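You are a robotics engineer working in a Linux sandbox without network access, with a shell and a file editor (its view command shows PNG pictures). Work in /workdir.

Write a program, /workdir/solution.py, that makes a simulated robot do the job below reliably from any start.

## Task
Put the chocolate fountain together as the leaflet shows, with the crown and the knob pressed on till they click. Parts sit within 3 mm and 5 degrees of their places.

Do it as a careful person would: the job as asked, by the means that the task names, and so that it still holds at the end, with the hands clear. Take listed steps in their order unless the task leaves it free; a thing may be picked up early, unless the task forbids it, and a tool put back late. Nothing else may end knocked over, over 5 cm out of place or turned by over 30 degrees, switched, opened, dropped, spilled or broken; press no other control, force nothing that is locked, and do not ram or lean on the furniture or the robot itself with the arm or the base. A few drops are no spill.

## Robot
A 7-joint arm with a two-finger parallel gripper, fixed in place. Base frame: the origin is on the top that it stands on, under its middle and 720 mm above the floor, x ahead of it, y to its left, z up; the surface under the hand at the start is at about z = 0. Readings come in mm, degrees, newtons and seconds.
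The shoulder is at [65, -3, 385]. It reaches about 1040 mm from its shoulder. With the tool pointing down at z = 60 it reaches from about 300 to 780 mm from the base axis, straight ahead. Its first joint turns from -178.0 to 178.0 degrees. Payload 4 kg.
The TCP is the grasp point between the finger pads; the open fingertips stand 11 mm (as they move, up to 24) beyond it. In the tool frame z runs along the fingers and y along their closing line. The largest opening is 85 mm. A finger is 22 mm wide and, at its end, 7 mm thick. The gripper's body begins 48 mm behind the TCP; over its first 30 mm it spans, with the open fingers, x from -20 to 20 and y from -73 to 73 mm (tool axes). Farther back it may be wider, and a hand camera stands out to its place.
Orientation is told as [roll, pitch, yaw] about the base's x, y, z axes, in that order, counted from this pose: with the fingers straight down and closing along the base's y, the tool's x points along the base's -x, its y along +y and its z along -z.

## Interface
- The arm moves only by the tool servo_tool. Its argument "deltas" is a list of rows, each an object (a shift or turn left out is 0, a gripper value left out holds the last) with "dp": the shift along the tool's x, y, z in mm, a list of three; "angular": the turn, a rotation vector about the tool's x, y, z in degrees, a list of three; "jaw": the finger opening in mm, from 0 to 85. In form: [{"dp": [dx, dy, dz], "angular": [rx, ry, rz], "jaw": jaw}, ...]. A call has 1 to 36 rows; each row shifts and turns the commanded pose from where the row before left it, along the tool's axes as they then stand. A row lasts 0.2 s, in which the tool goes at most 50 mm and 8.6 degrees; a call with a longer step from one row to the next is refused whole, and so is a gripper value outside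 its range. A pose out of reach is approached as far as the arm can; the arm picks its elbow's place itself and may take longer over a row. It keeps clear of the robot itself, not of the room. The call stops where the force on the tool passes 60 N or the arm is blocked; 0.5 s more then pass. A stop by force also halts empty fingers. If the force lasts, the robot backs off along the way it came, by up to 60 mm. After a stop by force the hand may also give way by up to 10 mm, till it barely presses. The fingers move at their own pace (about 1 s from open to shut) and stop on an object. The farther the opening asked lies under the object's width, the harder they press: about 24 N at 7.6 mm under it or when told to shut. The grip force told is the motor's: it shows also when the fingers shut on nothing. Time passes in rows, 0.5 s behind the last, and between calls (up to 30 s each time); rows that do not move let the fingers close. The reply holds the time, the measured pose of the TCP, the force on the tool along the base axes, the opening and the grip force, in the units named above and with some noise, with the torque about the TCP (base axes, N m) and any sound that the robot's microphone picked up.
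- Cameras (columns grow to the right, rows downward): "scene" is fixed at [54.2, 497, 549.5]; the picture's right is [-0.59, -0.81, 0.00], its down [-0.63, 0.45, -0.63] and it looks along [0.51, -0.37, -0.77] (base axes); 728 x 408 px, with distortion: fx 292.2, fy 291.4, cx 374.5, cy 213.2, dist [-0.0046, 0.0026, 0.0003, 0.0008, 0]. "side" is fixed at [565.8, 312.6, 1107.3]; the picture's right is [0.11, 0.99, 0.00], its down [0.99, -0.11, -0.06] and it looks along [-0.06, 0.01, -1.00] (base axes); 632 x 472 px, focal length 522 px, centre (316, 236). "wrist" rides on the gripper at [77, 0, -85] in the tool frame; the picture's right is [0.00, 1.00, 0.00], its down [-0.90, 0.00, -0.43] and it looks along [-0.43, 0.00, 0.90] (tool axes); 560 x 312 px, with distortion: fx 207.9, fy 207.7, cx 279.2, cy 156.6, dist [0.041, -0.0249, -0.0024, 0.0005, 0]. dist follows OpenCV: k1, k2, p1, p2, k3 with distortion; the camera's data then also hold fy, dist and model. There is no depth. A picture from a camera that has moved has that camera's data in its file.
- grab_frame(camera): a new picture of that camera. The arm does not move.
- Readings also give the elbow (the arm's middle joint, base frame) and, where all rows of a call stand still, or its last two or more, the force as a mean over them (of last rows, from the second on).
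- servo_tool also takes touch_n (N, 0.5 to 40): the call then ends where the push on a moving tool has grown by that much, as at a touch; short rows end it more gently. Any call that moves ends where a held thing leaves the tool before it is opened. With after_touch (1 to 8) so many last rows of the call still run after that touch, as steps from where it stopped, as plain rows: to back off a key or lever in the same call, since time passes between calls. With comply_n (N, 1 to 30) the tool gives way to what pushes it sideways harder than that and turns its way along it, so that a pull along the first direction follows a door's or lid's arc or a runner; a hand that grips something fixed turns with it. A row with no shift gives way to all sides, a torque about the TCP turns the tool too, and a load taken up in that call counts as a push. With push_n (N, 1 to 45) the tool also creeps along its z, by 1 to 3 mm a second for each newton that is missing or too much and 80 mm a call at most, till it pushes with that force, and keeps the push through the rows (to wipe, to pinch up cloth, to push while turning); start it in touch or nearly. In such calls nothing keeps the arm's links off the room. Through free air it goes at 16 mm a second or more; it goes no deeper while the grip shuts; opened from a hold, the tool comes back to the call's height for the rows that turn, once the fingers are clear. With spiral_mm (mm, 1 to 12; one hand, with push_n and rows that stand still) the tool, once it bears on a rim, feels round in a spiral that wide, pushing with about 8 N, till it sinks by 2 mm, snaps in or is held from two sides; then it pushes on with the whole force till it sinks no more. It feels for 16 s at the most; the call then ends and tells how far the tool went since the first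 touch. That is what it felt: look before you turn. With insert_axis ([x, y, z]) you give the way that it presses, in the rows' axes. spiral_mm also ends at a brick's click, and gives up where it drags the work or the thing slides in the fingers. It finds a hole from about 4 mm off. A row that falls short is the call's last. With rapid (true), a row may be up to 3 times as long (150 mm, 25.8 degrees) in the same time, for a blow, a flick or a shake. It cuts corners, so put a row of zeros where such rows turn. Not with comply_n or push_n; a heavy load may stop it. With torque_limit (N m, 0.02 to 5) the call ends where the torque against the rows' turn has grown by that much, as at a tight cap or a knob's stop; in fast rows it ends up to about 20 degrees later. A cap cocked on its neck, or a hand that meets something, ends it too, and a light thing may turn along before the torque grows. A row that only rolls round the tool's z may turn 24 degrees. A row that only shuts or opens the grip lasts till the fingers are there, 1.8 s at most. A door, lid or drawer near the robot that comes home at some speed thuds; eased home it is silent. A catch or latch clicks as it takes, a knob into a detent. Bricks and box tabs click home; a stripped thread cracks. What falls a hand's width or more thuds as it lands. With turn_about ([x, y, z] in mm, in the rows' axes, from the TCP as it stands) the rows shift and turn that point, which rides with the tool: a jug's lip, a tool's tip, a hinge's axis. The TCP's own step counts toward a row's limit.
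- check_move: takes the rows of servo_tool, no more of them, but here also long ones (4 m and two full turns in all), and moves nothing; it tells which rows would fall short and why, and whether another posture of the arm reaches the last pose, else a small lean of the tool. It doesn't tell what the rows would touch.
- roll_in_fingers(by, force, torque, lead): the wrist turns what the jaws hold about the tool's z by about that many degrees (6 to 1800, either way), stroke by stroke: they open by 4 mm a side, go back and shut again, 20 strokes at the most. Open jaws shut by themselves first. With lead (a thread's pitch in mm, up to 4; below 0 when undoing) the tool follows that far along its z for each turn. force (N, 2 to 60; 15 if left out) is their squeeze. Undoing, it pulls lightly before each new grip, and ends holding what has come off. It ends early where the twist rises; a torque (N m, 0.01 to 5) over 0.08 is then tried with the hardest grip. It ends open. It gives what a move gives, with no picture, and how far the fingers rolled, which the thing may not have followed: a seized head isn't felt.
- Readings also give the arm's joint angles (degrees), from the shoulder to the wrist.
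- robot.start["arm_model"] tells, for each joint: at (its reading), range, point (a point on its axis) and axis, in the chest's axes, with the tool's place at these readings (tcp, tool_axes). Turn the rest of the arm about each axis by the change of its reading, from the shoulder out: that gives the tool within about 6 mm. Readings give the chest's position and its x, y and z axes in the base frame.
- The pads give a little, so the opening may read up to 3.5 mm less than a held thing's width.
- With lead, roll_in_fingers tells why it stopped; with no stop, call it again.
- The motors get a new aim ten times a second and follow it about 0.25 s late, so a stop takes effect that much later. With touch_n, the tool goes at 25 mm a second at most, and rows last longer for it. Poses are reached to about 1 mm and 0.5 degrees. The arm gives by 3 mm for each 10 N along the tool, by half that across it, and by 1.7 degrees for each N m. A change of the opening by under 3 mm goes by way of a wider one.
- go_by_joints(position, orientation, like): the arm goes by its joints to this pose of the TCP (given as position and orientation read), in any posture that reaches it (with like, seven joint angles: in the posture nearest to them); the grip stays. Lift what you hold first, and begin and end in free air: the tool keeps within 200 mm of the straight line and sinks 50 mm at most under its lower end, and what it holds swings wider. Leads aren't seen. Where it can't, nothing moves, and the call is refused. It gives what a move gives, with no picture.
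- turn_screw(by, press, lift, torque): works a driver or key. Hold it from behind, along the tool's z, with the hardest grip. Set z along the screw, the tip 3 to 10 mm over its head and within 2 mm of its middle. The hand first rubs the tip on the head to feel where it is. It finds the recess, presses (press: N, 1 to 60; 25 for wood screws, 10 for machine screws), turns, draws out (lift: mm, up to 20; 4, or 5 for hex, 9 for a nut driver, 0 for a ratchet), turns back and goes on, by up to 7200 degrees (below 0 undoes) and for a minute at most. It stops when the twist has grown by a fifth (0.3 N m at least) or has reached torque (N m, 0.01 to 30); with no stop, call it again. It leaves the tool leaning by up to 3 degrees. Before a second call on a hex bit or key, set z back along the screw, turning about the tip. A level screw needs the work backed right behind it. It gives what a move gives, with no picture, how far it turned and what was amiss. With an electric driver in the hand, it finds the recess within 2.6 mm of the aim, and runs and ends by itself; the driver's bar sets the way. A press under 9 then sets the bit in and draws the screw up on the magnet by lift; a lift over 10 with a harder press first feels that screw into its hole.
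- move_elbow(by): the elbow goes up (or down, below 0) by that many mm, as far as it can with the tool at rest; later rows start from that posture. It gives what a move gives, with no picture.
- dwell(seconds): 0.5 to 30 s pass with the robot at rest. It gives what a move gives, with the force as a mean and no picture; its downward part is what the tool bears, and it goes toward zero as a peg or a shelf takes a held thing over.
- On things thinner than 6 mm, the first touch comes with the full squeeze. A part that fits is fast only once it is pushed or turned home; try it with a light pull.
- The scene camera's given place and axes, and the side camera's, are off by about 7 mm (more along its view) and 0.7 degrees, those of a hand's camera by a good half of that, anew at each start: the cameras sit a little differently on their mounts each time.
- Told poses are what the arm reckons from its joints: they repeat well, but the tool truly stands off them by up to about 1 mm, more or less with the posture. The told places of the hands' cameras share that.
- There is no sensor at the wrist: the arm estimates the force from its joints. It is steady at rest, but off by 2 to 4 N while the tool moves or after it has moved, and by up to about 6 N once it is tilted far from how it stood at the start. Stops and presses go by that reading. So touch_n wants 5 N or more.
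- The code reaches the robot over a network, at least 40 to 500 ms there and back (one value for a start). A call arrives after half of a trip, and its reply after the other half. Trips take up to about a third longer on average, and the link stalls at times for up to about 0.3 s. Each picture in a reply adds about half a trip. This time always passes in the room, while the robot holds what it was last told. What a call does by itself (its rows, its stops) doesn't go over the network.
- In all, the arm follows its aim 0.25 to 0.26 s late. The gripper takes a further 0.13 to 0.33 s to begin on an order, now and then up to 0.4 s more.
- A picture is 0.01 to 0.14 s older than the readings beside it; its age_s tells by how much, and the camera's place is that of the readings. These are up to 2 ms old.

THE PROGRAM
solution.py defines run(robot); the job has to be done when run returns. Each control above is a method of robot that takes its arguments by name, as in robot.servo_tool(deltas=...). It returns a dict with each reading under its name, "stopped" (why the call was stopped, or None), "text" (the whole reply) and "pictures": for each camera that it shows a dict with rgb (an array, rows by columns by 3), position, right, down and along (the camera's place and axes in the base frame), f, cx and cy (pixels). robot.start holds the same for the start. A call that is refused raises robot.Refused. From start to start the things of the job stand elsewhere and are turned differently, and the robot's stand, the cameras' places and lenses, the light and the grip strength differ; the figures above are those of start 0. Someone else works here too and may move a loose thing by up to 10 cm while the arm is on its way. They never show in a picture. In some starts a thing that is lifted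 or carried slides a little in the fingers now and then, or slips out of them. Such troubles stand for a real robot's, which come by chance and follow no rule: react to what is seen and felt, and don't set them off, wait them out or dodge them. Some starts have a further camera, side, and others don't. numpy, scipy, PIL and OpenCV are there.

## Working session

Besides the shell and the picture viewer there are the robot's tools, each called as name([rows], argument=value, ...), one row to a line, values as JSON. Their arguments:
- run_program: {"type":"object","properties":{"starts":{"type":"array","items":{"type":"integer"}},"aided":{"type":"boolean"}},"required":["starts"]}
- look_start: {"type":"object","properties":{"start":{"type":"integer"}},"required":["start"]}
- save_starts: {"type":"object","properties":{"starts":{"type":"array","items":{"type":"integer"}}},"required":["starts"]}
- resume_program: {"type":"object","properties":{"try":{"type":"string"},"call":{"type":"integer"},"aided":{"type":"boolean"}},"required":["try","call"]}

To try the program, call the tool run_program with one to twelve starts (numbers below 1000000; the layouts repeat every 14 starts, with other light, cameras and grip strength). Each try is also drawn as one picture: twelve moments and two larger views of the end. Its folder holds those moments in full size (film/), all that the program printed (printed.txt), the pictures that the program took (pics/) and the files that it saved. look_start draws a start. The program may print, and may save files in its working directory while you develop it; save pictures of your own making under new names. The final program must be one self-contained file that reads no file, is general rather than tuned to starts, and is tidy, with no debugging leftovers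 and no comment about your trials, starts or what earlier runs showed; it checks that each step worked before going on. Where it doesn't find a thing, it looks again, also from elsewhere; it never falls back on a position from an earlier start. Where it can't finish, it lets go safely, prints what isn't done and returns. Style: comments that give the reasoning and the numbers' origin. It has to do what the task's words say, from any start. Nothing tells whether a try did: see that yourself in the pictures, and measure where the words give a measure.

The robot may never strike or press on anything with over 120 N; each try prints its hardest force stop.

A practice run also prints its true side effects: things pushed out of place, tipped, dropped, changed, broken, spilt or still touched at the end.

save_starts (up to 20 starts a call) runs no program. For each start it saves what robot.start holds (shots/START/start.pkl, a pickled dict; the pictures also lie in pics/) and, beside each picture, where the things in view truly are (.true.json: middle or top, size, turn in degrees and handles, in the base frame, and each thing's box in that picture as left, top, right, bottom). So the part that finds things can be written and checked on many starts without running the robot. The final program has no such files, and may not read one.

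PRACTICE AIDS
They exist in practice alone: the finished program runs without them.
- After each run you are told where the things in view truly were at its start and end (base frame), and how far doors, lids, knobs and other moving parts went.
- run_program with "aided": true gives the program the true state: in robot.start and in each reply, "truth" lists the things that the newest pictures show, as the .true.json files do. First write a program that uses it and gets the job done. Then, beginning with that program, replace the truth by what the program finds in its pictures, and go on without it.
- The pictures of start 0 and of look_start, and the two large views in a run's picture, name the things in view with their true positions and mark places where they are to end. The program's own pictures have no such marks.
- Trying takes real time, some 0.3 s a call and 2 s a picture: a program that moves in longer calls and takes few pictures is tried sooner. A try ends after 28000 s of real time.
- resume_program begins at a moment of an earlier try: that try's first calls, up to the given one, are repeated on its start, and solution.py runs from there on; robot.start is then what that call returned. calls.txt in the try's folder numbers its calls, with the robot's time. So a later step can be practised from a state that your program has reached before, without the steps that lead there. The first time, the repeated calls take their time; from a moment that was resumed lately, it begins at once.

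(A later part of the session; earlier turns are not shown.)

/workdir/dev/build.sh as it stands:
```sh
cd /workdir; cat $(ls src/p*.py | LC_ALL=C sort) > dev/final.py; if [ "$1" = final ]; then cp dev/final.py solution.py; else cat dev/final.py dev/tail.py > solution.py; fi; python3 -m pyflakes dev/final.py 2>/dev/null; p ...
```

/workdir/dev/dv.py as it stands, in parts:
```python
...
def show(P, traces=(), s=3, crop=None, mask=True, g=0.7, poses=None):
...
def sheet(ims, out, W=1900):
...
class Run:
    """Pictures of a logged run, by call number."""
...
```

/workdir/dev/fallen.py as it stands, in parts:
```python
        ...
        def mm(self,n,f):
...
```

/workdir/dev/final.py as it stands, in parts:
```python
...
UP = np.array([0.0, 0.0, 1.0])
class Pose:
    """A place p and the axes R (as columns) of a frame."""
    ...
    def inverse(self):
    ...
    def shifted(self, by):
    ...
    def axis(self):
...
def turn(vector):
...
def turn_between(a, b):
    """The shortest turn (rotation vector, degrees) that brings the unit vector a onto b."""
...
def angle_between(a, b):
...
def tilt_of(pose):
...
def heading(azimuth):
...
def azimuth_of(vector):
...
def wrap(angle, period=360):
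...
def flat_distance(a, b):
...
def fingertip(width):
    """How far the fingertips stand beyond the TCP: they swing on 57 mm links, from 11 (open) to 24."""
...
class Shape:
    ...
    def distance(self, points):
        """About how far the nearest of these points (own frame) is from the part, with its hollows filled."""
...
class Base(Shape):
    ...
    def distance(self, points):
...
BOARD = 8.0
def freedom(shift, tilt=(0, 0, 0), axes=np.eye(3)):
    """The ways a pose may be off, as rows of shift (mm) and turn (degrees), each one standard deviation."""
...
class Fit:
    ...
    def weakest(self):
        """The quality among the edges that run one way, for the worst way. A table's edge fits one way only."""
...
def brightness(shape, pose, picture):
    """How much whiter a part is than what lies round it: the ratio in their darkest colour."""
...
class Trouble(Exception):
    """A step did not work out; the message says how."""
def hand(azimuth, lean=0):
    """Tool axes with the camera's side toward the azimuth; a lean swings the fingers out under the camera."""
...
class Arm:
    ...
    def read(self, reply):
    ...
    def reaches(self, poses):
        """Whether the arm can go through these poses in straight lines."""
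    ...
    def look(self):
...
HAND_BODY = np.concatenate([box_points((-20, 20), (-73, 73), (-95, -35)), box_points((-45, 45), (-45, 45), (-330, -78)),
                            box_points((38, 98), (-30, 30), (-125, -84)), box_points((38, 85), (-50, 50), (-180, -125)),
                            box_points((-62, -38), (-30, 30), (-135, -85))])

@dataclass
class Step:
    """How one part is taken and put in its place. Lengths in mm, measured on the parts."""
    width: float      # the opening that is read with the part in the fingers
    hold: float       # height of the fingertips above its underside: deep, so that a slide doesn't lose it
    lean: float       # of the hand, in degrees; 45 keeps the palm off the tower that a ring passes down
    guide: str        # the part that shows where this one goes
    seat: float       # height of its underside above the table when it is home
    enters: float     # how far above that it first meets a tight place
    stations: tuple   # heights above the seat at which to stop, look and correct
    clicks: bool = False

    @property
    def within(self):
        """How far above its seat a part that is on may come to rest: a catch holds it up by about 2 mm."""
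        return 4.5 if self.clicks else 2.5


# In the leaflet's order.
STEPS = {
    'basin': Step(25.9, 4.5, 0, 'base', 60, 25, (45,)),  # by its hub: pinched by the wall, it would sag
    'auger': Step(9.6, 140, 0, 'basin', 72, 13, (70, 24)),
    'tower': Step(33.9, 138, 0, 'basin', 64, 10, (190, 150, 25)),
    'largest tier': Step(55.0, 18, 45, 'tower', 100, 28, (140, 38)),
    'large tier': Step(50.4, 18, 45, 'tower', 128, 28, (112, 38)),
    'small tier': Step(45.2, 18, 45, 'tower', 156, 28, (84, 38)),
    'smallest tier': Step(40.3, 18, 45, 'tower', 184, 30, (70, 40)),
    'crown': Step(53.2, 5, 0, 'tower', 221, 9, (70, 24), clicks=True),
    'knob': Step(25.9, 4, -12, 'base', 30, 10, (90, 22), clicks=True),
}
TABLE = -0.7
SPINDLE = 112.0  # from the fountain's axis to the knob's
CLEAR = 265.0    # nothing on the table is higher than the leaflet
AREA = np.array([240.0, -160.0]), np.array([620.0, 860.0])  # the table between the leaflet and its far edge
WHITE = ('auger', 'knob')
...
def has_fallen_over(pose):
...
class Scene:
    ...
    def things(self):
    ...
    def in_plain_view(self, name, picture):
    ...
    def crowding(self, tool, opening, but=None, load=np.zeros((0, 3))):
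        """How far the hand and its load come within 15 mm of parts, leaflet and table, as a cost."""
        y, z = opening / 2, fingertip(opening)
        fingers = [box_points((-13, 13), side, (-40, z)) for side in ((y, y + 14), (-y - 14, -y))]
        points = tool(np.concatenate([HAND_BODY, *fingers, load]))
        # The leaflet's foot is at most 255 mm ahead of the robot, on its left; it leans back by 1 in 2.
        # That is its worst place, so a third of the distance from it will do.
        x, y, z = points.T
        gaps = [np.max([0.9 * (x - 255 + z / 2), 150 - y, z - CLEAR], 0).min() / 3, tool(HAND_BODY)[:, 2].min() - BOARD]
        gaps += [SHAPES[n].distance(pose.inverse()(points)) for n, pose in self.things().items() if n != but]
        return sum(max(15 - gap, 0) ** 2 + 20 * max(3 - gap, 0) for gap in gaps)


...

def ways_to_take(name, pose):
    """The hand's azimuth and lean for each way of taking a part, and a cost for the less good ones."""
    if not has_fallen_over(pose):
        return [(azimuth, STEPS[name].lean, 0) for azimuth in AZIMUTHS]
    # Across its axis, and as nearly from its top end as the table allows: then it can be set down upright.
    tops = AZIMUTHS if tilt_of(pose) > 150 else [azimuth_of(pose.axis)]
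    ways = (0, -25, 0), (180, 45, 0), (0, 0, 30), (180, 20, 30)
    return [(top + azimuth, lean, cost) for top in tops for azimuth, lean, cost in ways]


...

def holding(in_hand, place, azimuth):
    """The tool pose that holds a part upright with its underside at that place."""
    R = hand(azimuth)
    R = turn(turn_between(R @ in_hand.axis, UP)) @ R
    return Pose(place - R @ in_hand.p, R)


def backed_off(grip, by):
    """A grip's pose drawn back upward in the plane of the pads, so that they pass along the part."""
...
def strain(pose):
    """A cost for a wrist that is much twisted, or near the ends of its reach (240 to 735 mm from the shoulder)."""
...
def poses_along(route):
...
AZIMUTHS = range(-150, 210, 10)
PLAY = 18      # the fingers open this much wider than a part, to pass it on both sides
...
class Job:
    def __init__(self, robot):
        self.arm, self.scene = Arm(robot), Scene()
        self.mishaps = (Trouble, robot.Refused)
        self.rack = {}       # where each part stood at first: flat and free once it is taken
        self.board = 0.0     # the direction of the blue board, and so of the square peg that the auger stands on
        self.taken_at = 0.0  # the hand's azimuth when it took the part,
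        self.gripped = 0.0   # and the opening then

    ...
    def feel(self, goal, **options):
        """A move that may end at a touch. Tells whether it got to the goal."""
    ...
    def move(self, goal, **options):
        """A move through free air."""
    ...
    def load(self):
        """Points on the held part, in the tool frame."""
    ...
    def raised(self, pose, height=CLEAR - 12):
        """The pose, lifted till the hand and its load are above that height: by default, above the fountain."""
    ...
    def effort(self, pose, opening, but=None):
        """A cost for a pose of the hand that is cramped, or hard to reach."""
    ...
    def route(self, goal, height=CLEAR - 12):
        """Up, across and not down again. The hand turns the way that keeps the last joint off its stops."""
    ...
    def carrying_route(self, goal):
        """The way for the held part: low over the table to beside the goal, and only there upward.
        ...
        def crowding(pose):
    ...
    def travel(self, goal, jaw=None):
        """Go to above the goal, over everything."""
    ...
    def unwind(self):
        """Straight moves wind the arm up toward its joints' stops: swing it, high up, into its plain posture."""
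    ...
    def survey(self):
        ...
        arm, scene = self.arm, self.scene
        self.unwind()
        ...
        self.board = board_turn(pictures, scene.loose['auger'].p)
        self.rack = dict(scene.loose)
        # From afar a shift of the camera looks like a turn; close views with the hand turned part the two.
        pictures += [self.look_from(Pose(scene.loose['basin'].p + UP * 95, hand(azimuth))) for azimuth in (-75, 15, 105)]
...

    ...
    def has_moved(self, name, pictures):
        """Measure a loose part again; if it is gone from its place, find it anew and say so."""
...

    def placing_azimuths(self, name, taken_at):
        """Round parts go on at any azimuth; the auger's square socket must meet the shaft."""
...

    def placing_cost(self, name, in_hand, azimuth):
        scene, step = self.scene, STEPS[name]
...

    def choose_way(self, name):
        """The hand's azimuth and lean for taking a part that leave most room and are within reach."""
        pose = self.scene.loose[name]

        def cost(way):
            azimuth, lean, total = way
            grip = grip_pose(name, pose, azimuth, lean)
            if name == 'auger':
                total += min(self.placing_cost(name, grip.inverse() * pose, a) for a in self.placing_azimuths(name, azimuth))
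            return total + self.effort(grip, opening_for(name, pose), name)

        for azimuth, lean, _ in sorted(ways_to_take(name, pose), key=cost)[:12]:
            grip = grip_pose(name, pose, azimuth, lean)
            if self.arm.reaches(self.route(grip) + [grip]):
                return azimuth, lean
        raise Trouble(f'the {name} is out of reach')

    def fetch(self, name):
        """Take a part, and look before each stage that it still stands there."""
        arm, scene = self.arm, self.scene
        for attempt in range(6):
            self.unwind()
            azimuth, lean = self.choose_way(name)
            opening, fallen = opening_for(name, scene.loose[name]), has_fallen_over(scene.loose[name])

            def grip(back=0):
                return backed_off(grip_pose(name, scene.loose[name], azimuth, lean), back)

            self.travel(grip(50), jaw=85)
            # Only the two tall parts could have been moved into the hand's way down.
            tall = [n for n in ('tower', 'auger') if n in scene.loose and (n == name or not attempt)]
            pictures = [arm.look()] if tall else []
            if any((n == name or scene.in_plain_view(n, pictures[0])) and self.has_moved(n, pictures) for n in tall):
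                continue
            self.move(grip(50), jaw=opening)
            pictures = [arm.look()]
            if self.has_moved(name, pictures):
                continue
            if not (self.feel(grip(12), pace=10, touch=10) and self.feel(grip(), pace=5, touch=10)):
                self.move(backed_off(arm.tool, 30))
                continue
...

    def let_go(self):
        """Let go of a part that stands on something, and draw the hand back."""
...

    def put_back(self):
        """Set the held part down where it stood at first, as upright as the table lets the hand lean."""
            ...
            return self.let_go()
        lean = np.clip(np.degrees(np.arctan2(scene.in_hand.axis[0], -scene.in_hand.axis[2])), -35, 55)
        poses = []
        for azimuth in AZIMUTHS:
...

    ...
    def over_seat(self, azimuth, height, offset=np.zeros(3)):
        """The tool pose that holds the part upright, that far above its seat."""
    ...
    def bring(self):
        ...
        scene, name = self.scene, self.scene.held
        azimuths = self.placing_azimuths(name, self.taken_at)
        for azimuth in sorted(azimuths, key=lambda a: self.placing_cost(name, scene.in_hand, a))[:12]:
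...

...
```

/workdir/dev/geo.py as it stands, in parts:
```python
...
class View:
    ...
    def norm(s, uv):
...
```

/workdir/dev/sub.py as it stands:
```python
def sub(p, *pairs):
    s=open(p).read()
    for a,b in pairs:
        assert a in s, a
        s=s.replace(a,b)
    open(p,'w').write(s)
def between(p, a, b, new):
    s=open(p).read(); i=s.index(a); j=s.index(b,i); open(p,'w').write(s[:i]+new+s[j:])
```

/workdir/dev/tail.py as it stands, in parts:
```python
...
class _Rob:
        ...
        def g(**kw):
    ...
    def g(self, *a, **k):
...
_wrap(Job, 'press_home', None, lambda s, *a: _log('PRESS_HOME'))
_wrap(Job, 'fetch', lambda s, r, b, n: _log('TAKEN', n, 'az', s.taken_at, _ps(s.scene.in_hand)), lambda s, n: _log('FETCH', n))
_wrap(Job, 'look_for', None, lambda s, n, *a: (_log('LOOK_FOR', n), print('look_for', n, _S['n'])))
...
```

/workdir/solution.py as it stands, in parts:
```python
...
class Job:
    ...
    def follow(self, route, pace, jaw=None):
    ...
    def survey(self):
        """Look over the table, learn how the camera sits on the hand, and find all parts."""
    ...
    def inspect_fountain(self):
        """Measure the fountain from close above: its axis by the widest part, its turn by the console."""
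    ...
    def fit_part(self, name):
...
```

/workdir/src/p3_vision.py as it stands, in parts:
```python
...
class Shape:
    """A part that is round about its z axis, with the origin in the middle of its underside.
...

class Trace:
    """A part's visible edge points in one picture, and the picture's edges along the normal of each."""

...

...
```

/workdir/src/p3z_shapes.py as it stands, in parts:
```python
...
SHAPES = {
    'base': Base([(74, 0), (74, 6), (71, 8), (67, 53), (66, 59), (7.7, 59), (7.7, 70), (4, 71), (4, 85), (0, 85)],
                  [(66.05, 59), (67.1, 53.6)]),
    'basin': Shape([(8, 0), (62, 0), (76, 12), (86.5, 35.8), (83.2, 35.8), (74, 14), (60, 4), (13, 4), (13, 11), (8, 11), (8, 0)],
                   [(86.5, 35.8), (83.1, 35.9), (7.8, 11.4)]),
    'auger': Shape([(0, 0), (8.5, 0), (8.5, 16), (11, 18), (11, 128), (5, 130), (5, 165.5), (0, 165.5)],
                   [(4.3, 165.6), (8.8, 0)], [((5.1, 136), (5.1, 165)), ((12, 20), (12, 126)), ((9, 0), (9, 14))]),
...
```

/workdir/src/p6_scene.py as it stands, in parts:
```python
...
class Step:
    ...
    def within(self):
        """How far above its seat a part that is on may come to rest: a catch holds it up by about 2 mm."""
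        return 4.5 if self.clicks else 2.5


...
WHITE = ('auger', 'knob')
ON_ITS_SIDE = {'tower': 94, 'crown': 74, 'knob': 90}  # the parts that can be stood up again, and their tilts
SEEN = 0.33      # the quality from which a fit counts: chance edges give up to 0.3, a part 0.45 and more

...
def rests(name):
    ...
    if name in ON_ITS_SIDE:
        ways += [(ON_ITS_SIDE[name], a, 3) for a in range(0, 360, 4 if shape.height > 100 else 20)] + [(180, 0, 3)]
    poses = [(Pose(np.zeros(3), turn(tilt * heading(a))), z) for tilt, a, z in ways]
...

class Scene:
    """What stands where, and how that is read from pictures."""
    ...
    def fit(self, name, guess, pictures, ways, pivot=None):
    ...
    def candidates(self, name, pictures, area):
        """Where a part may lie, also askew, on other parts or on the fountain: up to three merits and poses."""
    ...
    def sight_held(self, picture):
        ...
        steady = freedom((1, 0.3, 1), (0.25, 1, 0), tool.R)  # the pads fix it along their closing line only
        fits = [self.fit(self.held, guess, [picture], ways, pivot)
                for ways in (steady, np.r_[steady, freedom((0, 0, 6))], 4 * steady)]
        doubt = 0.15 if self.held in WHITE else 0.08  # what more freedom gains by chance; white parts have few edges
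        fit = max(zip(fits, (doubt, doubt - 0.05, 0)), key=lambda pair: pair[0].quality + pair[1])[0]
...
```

View /workdir/v/a.png

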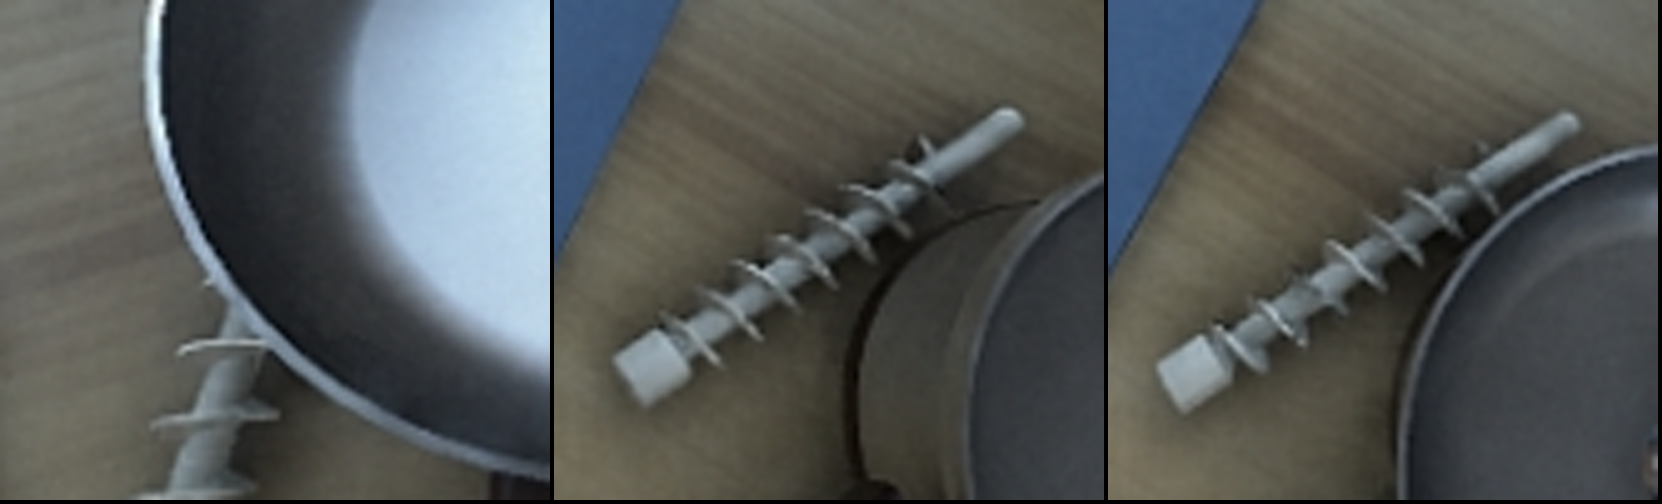

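```bash
cd /workdir && cp -r src /tmp/src_017 && cat > /tmp/e.py <<'E'
exec(open('/workdir/dev/sub.py').read())
sub('src/p3_vision.py', ('''class Trace:
''', '''class Auger(Shape):
    """Seen from an end, its thin flights merge into a cylinder; from the side, the core shows between them."""

    CORE = Shape([(0, 0), (9, 0), (9, 17), (5, 17), (5, 165.5), (0, 165.5)], [(4.3, 165.6), (8.8, 0), (8.8, 17)],
                 [((5.1, 22), (5.1, 165)), ((9.1, 0), (9.1, 17))])

    def as_seen_from(self, eye):
        return self.CORE if 50 < angle_between(eye - self.middle, UP) < 130 else super()

    def hides(self, points, eye):
        return self.as_seen_from(eye).hides(points, eye)

    def edges(self, eye):
        return self.as_seen_from(eye).edges(eye)


class Trace:
'''))
sub('src/p3z_shapes.py', ("'auger': Shape(", "'auger': Auger("))
sub('src/p6_scene.py',
 ("""ON_ITS_SIDE = {'tower': 94, 'crown': 74, 'knob': 90}  # the parts that can be stood up again, and their tilts
""", """# The parts that can be taken when they have fallen over: their tilt then, and where along them (height, width).
ON_ITS_SIDE = {'auger': (90, [(148, 10), (9, 18)]), 'tower': (94, [(92, 44)]), 'crown': (74, [(12, 48)]),
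               'knob': (90, [(10, 26)])}
"""),
 ("ways += [(ON_ITS_SIDE[name], a, 3) for a in range(0, 360, 4 if shape.height > 100 else 20)] + [(180, 0, 3)]",
  "ways += [(ON_ITS_SIDE[name][0], a, 3) for a in range(0, 360, 4 if shape.height > 100 else 20)]\n        ways += [(180, 0, 3)] * (name != 'auger')"),
 ('''        """How far above its seat a part that is on may come to rest: a catch holds it up by about 2 mm."""
        return 4.5 if self.clicks else 2.5
''','''        """How far above its seat a part that is on may seem to be: a catch holds it up, heights are seen poorly."""
        return 4.5 if self.clicks else 6
'''),
 ('''        fits = [self.fit(self.held, guess, [picture], ways, pivot)
                for ways in (steady, np.r_[steady, freedom((0, 0, 6))], 4 * steady)]
''','''        fits = [self.fit(self.held, guess.shifted(-UP * slide), [picture], ways, pivot)
                for slide, ways in ((0, steady), (7, np.r_[steady, freedom((0, 0, 4))]), (0, 4 * steady))]
'''))
E
python3 /tmp/e.py; cat > /tmp/a.py <<'E'
import sys; sys.path.insert(0,'/workdir/dev')
from dv import *
import time
def scene_of(m):
    s=Scene(); s.base=Pose(*m['base']); s.built=list(m['built']); s.loose={n:Pose(*p) for n,p in m['loose'].items()}; return s
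r=Run('017_start44'); P=[r[n] for n in (76,78,80)]; s=scene_of(P[0].m); near=s.loose['auger'].p[:2]; t0=time.time()
C=s.candidates('auger',P,(near-140,near+140)); print(time.time()-t0)
for m,p in C: print(m,p(SHAPES['auger'].middle),tilt_of(p),azimuth_of(p.axis))
ims=[]
for Q in P:
    f=s.fit('auger',C[0][1],[Q],freedom((1,1,1))); print(f.quality,f.weakest(),f.share, brightness(SHAPES['auger'],f.pose,Q)); ims.append(show(Q,f.traces,6,'auto'))
sheet(ims,'/workdir/v/a.png',1900)
E
python3 /tmp/a.py; python3 dev/fallen.py auger
```

```text
25.496400833129883
0.5175491979588752 [379.66151056 262.13763705   8.85578787] 90.1140209693658 153.48935863216138
0.3598958151372385 [380.19329293 261.82290438  12.94256612] 89.56475014408467 -26.416223052687695
0.2613847593850922 [355.67317759 274.19000696   8.44611184] 90.55377013159838 -26.565911485435322
0.5016751518590878 0.3221302594639034 1.0 1.7697546
0.5347385371237052 0.35347555620052223 1.0 1.505034
0.5526934369426696 0.30248527785357243 0.788235294117647 0.94429255
start20 auger true tilt 90 3 | [([0, 1, -1], 91, 0.49), ([4, 18, 1], 90, 0.35), ([2, 19, -4], 90, 0.32)] 29s
start22 auger true tilt 30 3 | [([-23, -43, -61], 17, 0.25), ([-158, 76, -140], 90, 0.23)] 29s
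start24 auger true tilt 94 3 | [([27, 92, 75], 0, 0.36), ([27, 117, 76], 17, 0.32), ([-7, -9, 100], 2, 0.31)] 24s
start26 auger true tilt 90 3 | [([1, -1, -1], 90, 0.49), ([1, -2, -2], 89, 0.38), ([15, -38, 73], 35, 0.23)] 21s
start30 auger true tilt 80 3 | [([0, 1, 2], 87, 0.41)] 19s
```

View /workdir/v/a.png

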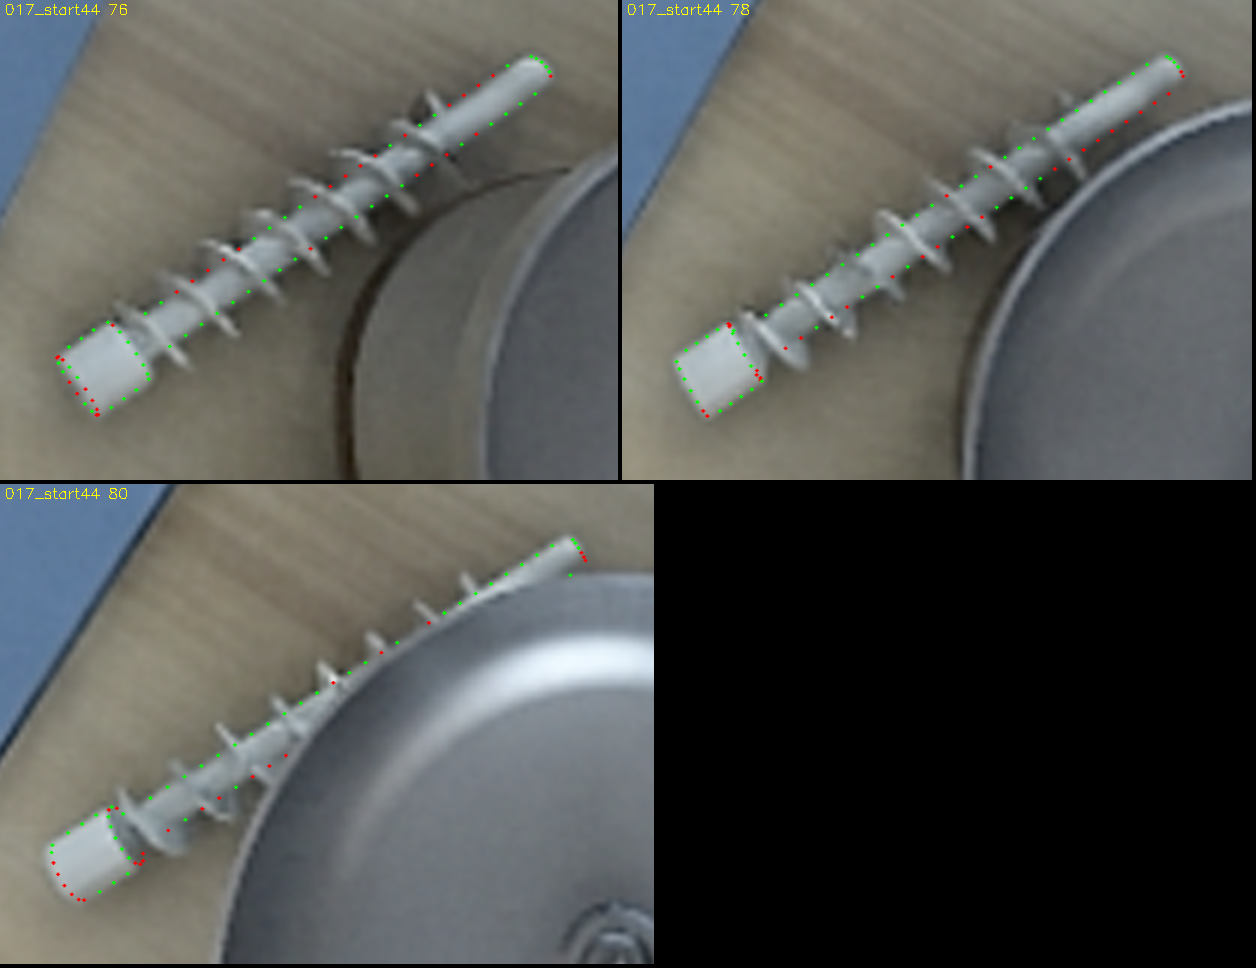

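```bash
cd /workdir && cat > /tmp/e.py <<'E'
exec(open('/workdir/dev/sub.py').read())
J='src/p7_job.py'
between(J, 'def ways_to_take', 'def holding', '''@dataclass
class Way:
    """A way to take a part: the hand's azimuth and lean, and the height and width of the place that it grips."""
    azimuth: float
    lean: float
    hold: float
    width: float
    cost: float = 0

    def grip(self, part):
        """The tool pose that takes a part at that pose."""
        R = hand(self.azimuth, self.lean)
        if has_fallen_over(part):  # with the fingertips 2 mm past its axis
            return Pose(part(UP * self.hold) - R @ UP * (fingertip(self.width) - 2), R)
        # A leaning hand takes the part with the lower corner of its pads, 7 mm from their middle.
        grip = Pose(UP * self.hold - R @ [-7 * (self.lean > 30), 0, fingertip(self.width)], R)
        return Pose(part.p, turn(turn_between(UP, part.axis))) * grip

    def is_final(self, part):
        """Whether the part can go straight to its place: of fallen parts, the auger when the camera sees all of it."""
        return not has_fallen_over(part) or (self.grip(part).inverse()(part.p)[0] > 90 and self.hold > 140)


def ways_to_take(name, pose):
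    step = STEPS[name]
    if not has_fallen_over(pose):
        return [Way(azimuth, step.lean, step.hold, step.width) for azimuth in AZIMUTHS]
    # Across its axis, and as nearly from its top end as the table allows: then it can be turned upright.
    tops = AZIMUTHS if tilt_of(pose) > 150 else [azimuth_of(pose.axis)]
    return [Way(top + azimuth, lean, *place, cost) for top in tops for place in ON_ITS_SIDE[name][1]
            for azimuth, lean, cost in ((180, 45, 0), (0, -25, 10), (180, 20, 30), (0, 0, 30))]


''')
sub(J,
("""        self.taken_at = 0.0  # the hand's azimuth when it took the part,
""", """        self.way = None      # how the part in the fingers was taken,
"""),
("        self.rack = dict(scene.loose)\n", "        self.rack = {**scene.loose, 'auger': scene.loose['basin']}  # the auger's own place has the peg in it\n"),
)
between(J, '    def placing_azimuths', '    def placing_cost', '''    def placing_azimuths(self, name, way):
        """Round parts go on at any azimuth. The auger's square socket stands like the peg, and must meet the shaft."""
        if name != 'auger' or way.lean:
            return AZIMUTHS
        return way.azimuth + wrap(azimuth_of(self.scene.base.R[:, 0]) - self.board, 90) + np.array([0, -90, 90])

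''')
between(J, '    def choose_way', '    def let_go', '''    def choose_way(self, name):
        """The way of taking a part that leaves most room and is within reach."""
        pose = self.scene.loose[name]

        def cost(way):
            grip = way.grip(pose)
            total = way.cost + self.effort(grip, way.width + PLAY, name) + 100 * (not way.is_final(pose))
            if name == 'auger' and not has_fallen_over(pose):
                total += min(self.placing_cost(name, grip.inverse() * pose, a) for a in self.placing_azimuths(name, way))
            return total

        for way in sorted(ways_to_take(name, pose), key=cost)[:12]:
            if self.arm.reaches(self.route(way.grip(pose)) + [way.grip(pose)]):
                return way
        raise Trouble(f'the {name} is out of reach')

    def fetch(self, name):
        """Take a part, and look before each stage that it still stands there."""
        arm, scene = self.arm, self.scene
        for attempt in range(6):
            self.unwind()
            way = self.choose_way(name)

            def grip(back=0):
                return backed_off(way.grip(scene.loose[name]), back)

            self.travel(grip(50), jaw=85)
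            # Only the two tall parts could have been moved into the hand's way down.
            tall = [n for n in ('tower', 'auger') if n in scene.loose and (n == name or not attempt)]
            pictures = [arm.look()] if tall else []
            if any((n == name or scene.in_plain_view(n, pictures[0])) and self.has_moved(n, pictures) for n in tall):
                continue
            self.move(grip(50), jaw=way.width + PLAY)
            pictures = [arm.look()]
            if self.has_moved(name, pictures):
                continue
            if not (self.feel(grip(12), pace=10, touch=10) and self.feel(grip(), pace=5, touch=10)):
                self.move(backed_off(arm.tool, 30))
                continue
            pictures.append(arm.look())
            if self.has_moved(name, pictures):
                continue
            if np.linalg.norm(grip().p - arm.tool.p) > 1.2:
                self.feel(grip(), pace=3, touch=10)
            arm.grip(0)
            part = scene.loose[name]
            if abs(arm.width - way.width) > (0.3 * way.width if has_fallen_over(part) else 2.5):
                arm.grip(way.width + PLAY)
                continue
            in_hand = arm.tool.inverse() * scene.loose.pop(name)
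            in_hand.p[1] = way.grip(part).inverse()(part.p)[1]  # the fingers have pushed it to their middle
            scene.held, scene.in_hand, self.way, self.gripped = name, in_hand, way, arm.width
            self.move(arm.tool.shifted(UP * 25), pace=8)
            if way.is_final(part):
                return
            self.put_back()
            raise Trouble(f'the {name} had fallen over')
        raise Trouble(f'the {name} could not be gripped')

''')
sub(J,
("""        lean = np.clip(np.degrees(np.arctan2(scene.in_hand.axis[0], -scene.in_hand.axis[2])), -35, 55)
""", """        lean = np.degrees(np.arctan2(scene.in_hand.axis[0], -scene.in_hand.axis[2]))
        if scene.held == 'auger':  # too slender to be stood up from the side: it is only brought into the open
            lean = self.way.lean
        elif scene.held != 'tower':  # beyond these leans the camera or the flange would touch the board
            lean = np.clip(lean, -48, 55)
"""),
("self.placing_azimuths(name, self.taken_at)", "self.placing_azimuths(name, self.way)"),
)
sub('src/p6_scene.py', ("[(12, 48)]", "[(12, 53)]"),
 ("        gaps = [np.max([0.9 * (x - 255 + z / 2), 150 - y, z - CLEAR], 0).min() / 3, tool(HAND_BODY)[:, 2].min() - BOARD]\n",
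  "        gaps = [np.max([0.9 * (x - 255 + z / 2), 150 - y, z - CLEAR], 0).min() / 3]\n        gaps += [tool(np.r_[HAND_BODY, load])[:, 2].min() - BOARD]\n"))
sub('dev/tail.py', ("'az', s.taken_at,", "s.way,"))
E
python3 /tmp/e.py; bash dev/build.sh
cat > dev/fake.py <<'E'
exec(open('/workdir/dev/final.py').read())
import json,glob,time
TN = {'base':'chocolate fountain base','basin':'fountain basin','auger':'fountain auger','tower':'fountain tower','largest tier':'largest fountain tier','large tier':'large fountain tier','small tier':'small fountain tier','smallest tier':'smallest fountain tier','crown':'fountain crown','knob':'control knob'}
class R:
    start={'position':[400,300,330],'orientation':[0,0,0],'width':85}; Refused=KeyError
    def check_move(s,deltas): return {}
def job(s):
    T={}
    for f in glob.glob(f'/workdir/shots/{s}/pics/*.true.json'):
        for t in json.load(open(f))['things']: T[t['name']]=t
    if any(v not in T for v in TN.values()): return None
    j=Job(R()); c_=j.scene
    for n,v in TN.items():
        c=np.array(T[v]['centre'],float); c[2]=BOARD
        if n=='base': y=T[v]['yaw']-90; c_.base=Pose((c-32*heading(y))*[1,1,0],turn(UP*y))
        else: c_.loose[n]=Pose(c)
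    j.board=T[TN['auger']]['yaw']-90; j.rack={**c_.loose,'auger':c_.loose['basin']}
    return j
if __name__=='__main__':
  for s in range(14):
    j=job(s); t0=time.time(); out=[]
    if not j: continue
    c_=j.scene
    for n in STEPS:
        w=j.choose_way(n); p=w.grip(c_.loose[n]); c=c_.crowding(p,STEPS[n].width+18,n); st=strain(p); ih=p.inverse()*c_.loose.pop(n)
        b=min(j.placing_azimuths(n,w),key=lambda x:j.placing_cost(n,ih,x))
        c_.held,c_.in_hand=n,ih; j.arm.tool=p.shifted(UP*25); j.arm.width=STEPS[n].width; g=j.over_seat(b,STEPS[n].stations[0])
        j.gripped=STEPS[n].width; r=j.carrying_route(g); er=min(map(elbow_room,poses_along(r))); low=(r[0]*ih).p[2]; c_.held=None
        if STEPS[n].lean<30: out.append(f"{n[:2]} {w.azimuth}({c:.0f},{st:.0f})>{b:.0f}({j.placing_cost(n,ih,b):.0f})h{low:.0f},{flat_distance(r[-2].p,g.p):.0f}")
        c_.built.append(n)
    print(s,' '.join(out),round(time.time()-t0,1))
E
python3 dev/fake.py | head -5
cat > /tmp/f.py <<'E'
import sys; sys.path.insert(0,'/workdir/dev')
from fake import *
rng=np.random.default_rng(1)
for name in ('auger','tower','crown','knob'):
  for k in range(10):
    j=job(2); c=j.scene
    for n in STEPS:
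        if n==name: break
        c.built.append(n); del c.loose[n]
    sh=SHAPES[name]
    while True:
        a=rng.uniform(0,360); p=Pose(np.zeros(3),turn(ON_ITS_SIDE[name][0]*heading(a)))
        p=p.shifted([*(np.array([rng.uniform(300,560),rng.uniform(60,300)])-p(sh.middle)[:2]),0]); p=p.shifted([0,0,4-p(sh.skin)[:,2].min()])
        if all(SHAPES[n].distance(q.inverse()(p(sh.skin)))>1 for n,q in c.things().items() if n!=name): break
    c.loose[name]=p; w=j.choose_way(name); g=w.grip(p)
    print(name,np.round(p(sh.middle)[:2]),round(azimuth_of(p.axis)),'|',round(wrap(w.azimuth-azimuth_of(p.axis))),w.lean,w.hold,w.is_final(p),'crowd',round(c.crowding(g,w.width+PLAY,name)),'strain',round(strain(g)),round(strain(j.raised(g))))
E
python3 /tmp/f.py
```

```text
1354 dev/final.py
0 ba 10(0,0)>40(59)h35,200 au 0(0,0)>-9(11)h35,150 to 0(0,0)>50(0)h35,150 cr 40(0,1)>50(0)h35,200 kn 20(0,0)>-10(140)h35,70 3.8
1 ba 10(0,0)>20(62)h35,200 au 10(0,0)>-23(19)h55,150 to -10(0,0)>50(0)h35,200 cr 40(0,1)>50(0)h35,200 kn 20(0,0)>-30(146)h35,70 5.0
2 ba 10(0,0)>30(60)h35,200 au 10(0,0)>-12(13)h35,200 to 0(0,0)>50(0)h35,150 cr 40(0,1)>50(0)h35,200 kn 20(0,0)>-20(143)h35,70 4.3
3 ba 10(0,0)>40(59)h35,200 au 10(0,0)>-3(8)h55,150 to 0(0,0)>50(0)h35,150 cr 50(0,2)>50(0)h35,200 kn 20(0,0)>0(139)h35,110 4.6
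4 ba 10(0,0)>20(62)h35,200 au 10(0,0)>-25(18)h55,150 to 0(0,0)>50(0)h35,200 cr 50(0,2)>50(0)h35,200 kn 20(0,0)>-30(146)h35,70 5.0
auger [381. 162.] -108 | -180 20 148 True crowd 0 strain 18 9
auger [406. 192.] -152 | -180 20 148 True crowd 4 strain 475 0
auger [335. 157.] 73 | 0 0 148 False crowd 0 strain 2 2
auger [368. 240.] -17 | 0 -25 148 False crowd 40 strain 2 2
auger [330. 210.] 96 | 0 0 9 False crowd 3 strain 8 8
auger [437. 170.] -76 | -180 45 9 False crowd 0 strain 18 18
auger [513. 224.] -37 | 0 -25 148 False crowd 0 strain 3 3
auger [350. 253.] -167 | -180 20 148 True crowd 637 strain 148 4
auger [321. 265.] -21 | 0 0 9 False crowd 688 strain 10 10
auger [302. 215.] 9 | 0 -25 9 False crowd 879 strain 1 1
tower [339. 176.] -103 | -180 20 92 False crowd 12 strain 39 7
tower [410. 201.] -128 | -180 20 92 False crowd 0 strain 2 2
tower [530. 218.] -152 | -180 20 92 False crowd 61 strain 0 0
tower [398. 136.] -31 | 0 -25 92 False crowd 0 strain 2 2
tower [346. 155.] 159 | -180 20 92 False crowd 17 strain 18 8
tower [368. 161.] -88 | 0 -25 92 False crowd 0 strain 13 13
tower [363. 122.] -91 | 0 -25 92 False crowd 0 strain 12 12
tower [333. 150.] 161 | -180 20 92 False crowd 66 strain 105 8
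tower [417. 148.] 41 | 0 -25 92 False crowd 0 strain 0 0
tower [353. 128.] -50 | 0 -25 92 False crowd 0 strain 4 4
crown [381. 198.] 23 | 0 0 12 False crowd 359 strain 0 0
crown [501. 250.] -100 | -180 45 12 False crowd 0 strain 9 9
crown [430.  79.] 158 | -180 20 12 False crowd 0 strain 3 3
crown [355.  92.] 86 | 0 -25 12 False crowd 0 strain 4 4
crown [504. 131.] 92 | 0 -25 12 False crowd 0 strain 6 6
crown [437.  96.] -173 | -180 20 12 False crowd 0 strain 0 0
crown [404. 131.] -103 | -180 45 12 False crowd 0 strain 15 15
crown [332. 236.] -145 | -180 20 12 False crowd 21 strain 80 0
crown [402. 116.] -22 | 0 -25 12 False crowd 0 strain 1 1
crown [480. 185.] 135 | -180 20 12 False crowd 36 strain 11 11
knob [557. 242.] -18 | 0 -25 10 False crowd 0 strain 2 2
knob [467. 151.] 40 | 0 -25 10 False crowd 0 strain 0 0
knob [431.  64.] 47 | 0 -25 10 False crowd 0 strain 1 1
knob [553. 129.] 88 | 0 -25 10 False crowd 0 strain 6 6
knob [415. 110.] 179 | -180 20 10 False crowd 0 strain 7 1
knob [304. 133.] -124 | -180 20 10 False crowd 168 strain 1225 21
knob [368. 264.] -90 | -180 45 10 False crowd 0 strain 11 11
knob [510. 211.] 128 | 0 0 10 False crowd 0 strain 19 19
knob [498.  66.] 41 | 0 -25 10 False crowd 0 strain 1 1
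knob [397. 174.] 71 | 0 0 10 False crowd 0 strain 3 3
```

```bash
cd /workdir && cat > dev/drop.py <<'E'


# ---- practice: lay parts on their sides on purpose, and leave the click parts unpressed
_rng = None; _todo = set(); _install = Job.install; _lower0 = Job.lower
def _inst(s):
    arm, scene, name = s.arm, s.scene, s.scene.held
    if name not in _todo: return _install(s)
    _todo.discard(name)
    tall = name in ('auger', 'tower')
    for k in range(3000):
        lean = _rng.choice([-1, 1]) * (22 if name == 'auger' else 35) if tall else 78
        R = hand(_rng.uniform(-150, 210), lean); pts = s.load() @ R.T
        spot = np.array([_rng.uniform(340, 500), _rng.uniform(60, 230), 12 if tall else 34])
        pose = Pose(spot - [*pts.mean(0)[:2], pts[:, 2].min()], R)
        if scene.crowding(pose, 85) + scene.crowding(pose.shifted(UP * 30), 85, load=s.load()) + strain(pose) + strain(s.raised(pose)) < 15 + k / 50: break
    s.follow(s.route(pose), 30); s.move(pose, pace=20)
    scene.loose[name], scene.held = Pose([*spot[:2], BOARD]), None
    arm.grip(85); arm.robot.dwell(seconds=2); s.move(arm.tool.shifted(UP * 60), pace=15)
    raise Trouble('laid down')
def _low(s, azimuth, offset):
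    if _S.get('nopress') and STEPS[s.scene.held].clicks:
        for h in (14, 12, 3.5): s.feel(s.over_seat(azimuth, h), pace=3, touch=7)
        return 3
    return _lower0(s, azimuth, offset)
def _practice(s):
    global _rng
    _rng = np.random.default_rng(int(abs(s.arm.robot.start['pictures']['scene']['position'][0]) * 1000))
    s.survey(); s.inspect_fountain()
    _todo.update([['auger', 'crown'], ['auger', 'knob'], ['tower', 'crown', 'knob']][_rng.integers(3)]); _S['nopress'] = _rng.random() < 0.6
    print(sorted(_todo), _S['nopress'])
    for name in ('basin', 'auger', 'tower', 'crown', 'knob'):
        try: s.fit_part(name)
        except Trouble as e:
            print('FAILED', e)
            if name in ('auger', 'tower'): break
Job.install = _inst; Job.lower = _low; Job.run = _practice
E
bash dev/build.sh; cat dev/drop.py >> solution.py; python3 -m pyflakes solution.py | grep -v 'redefinition' | head
```

```text
1354 dev/final.py
python3.13: No module named pyflakes
```

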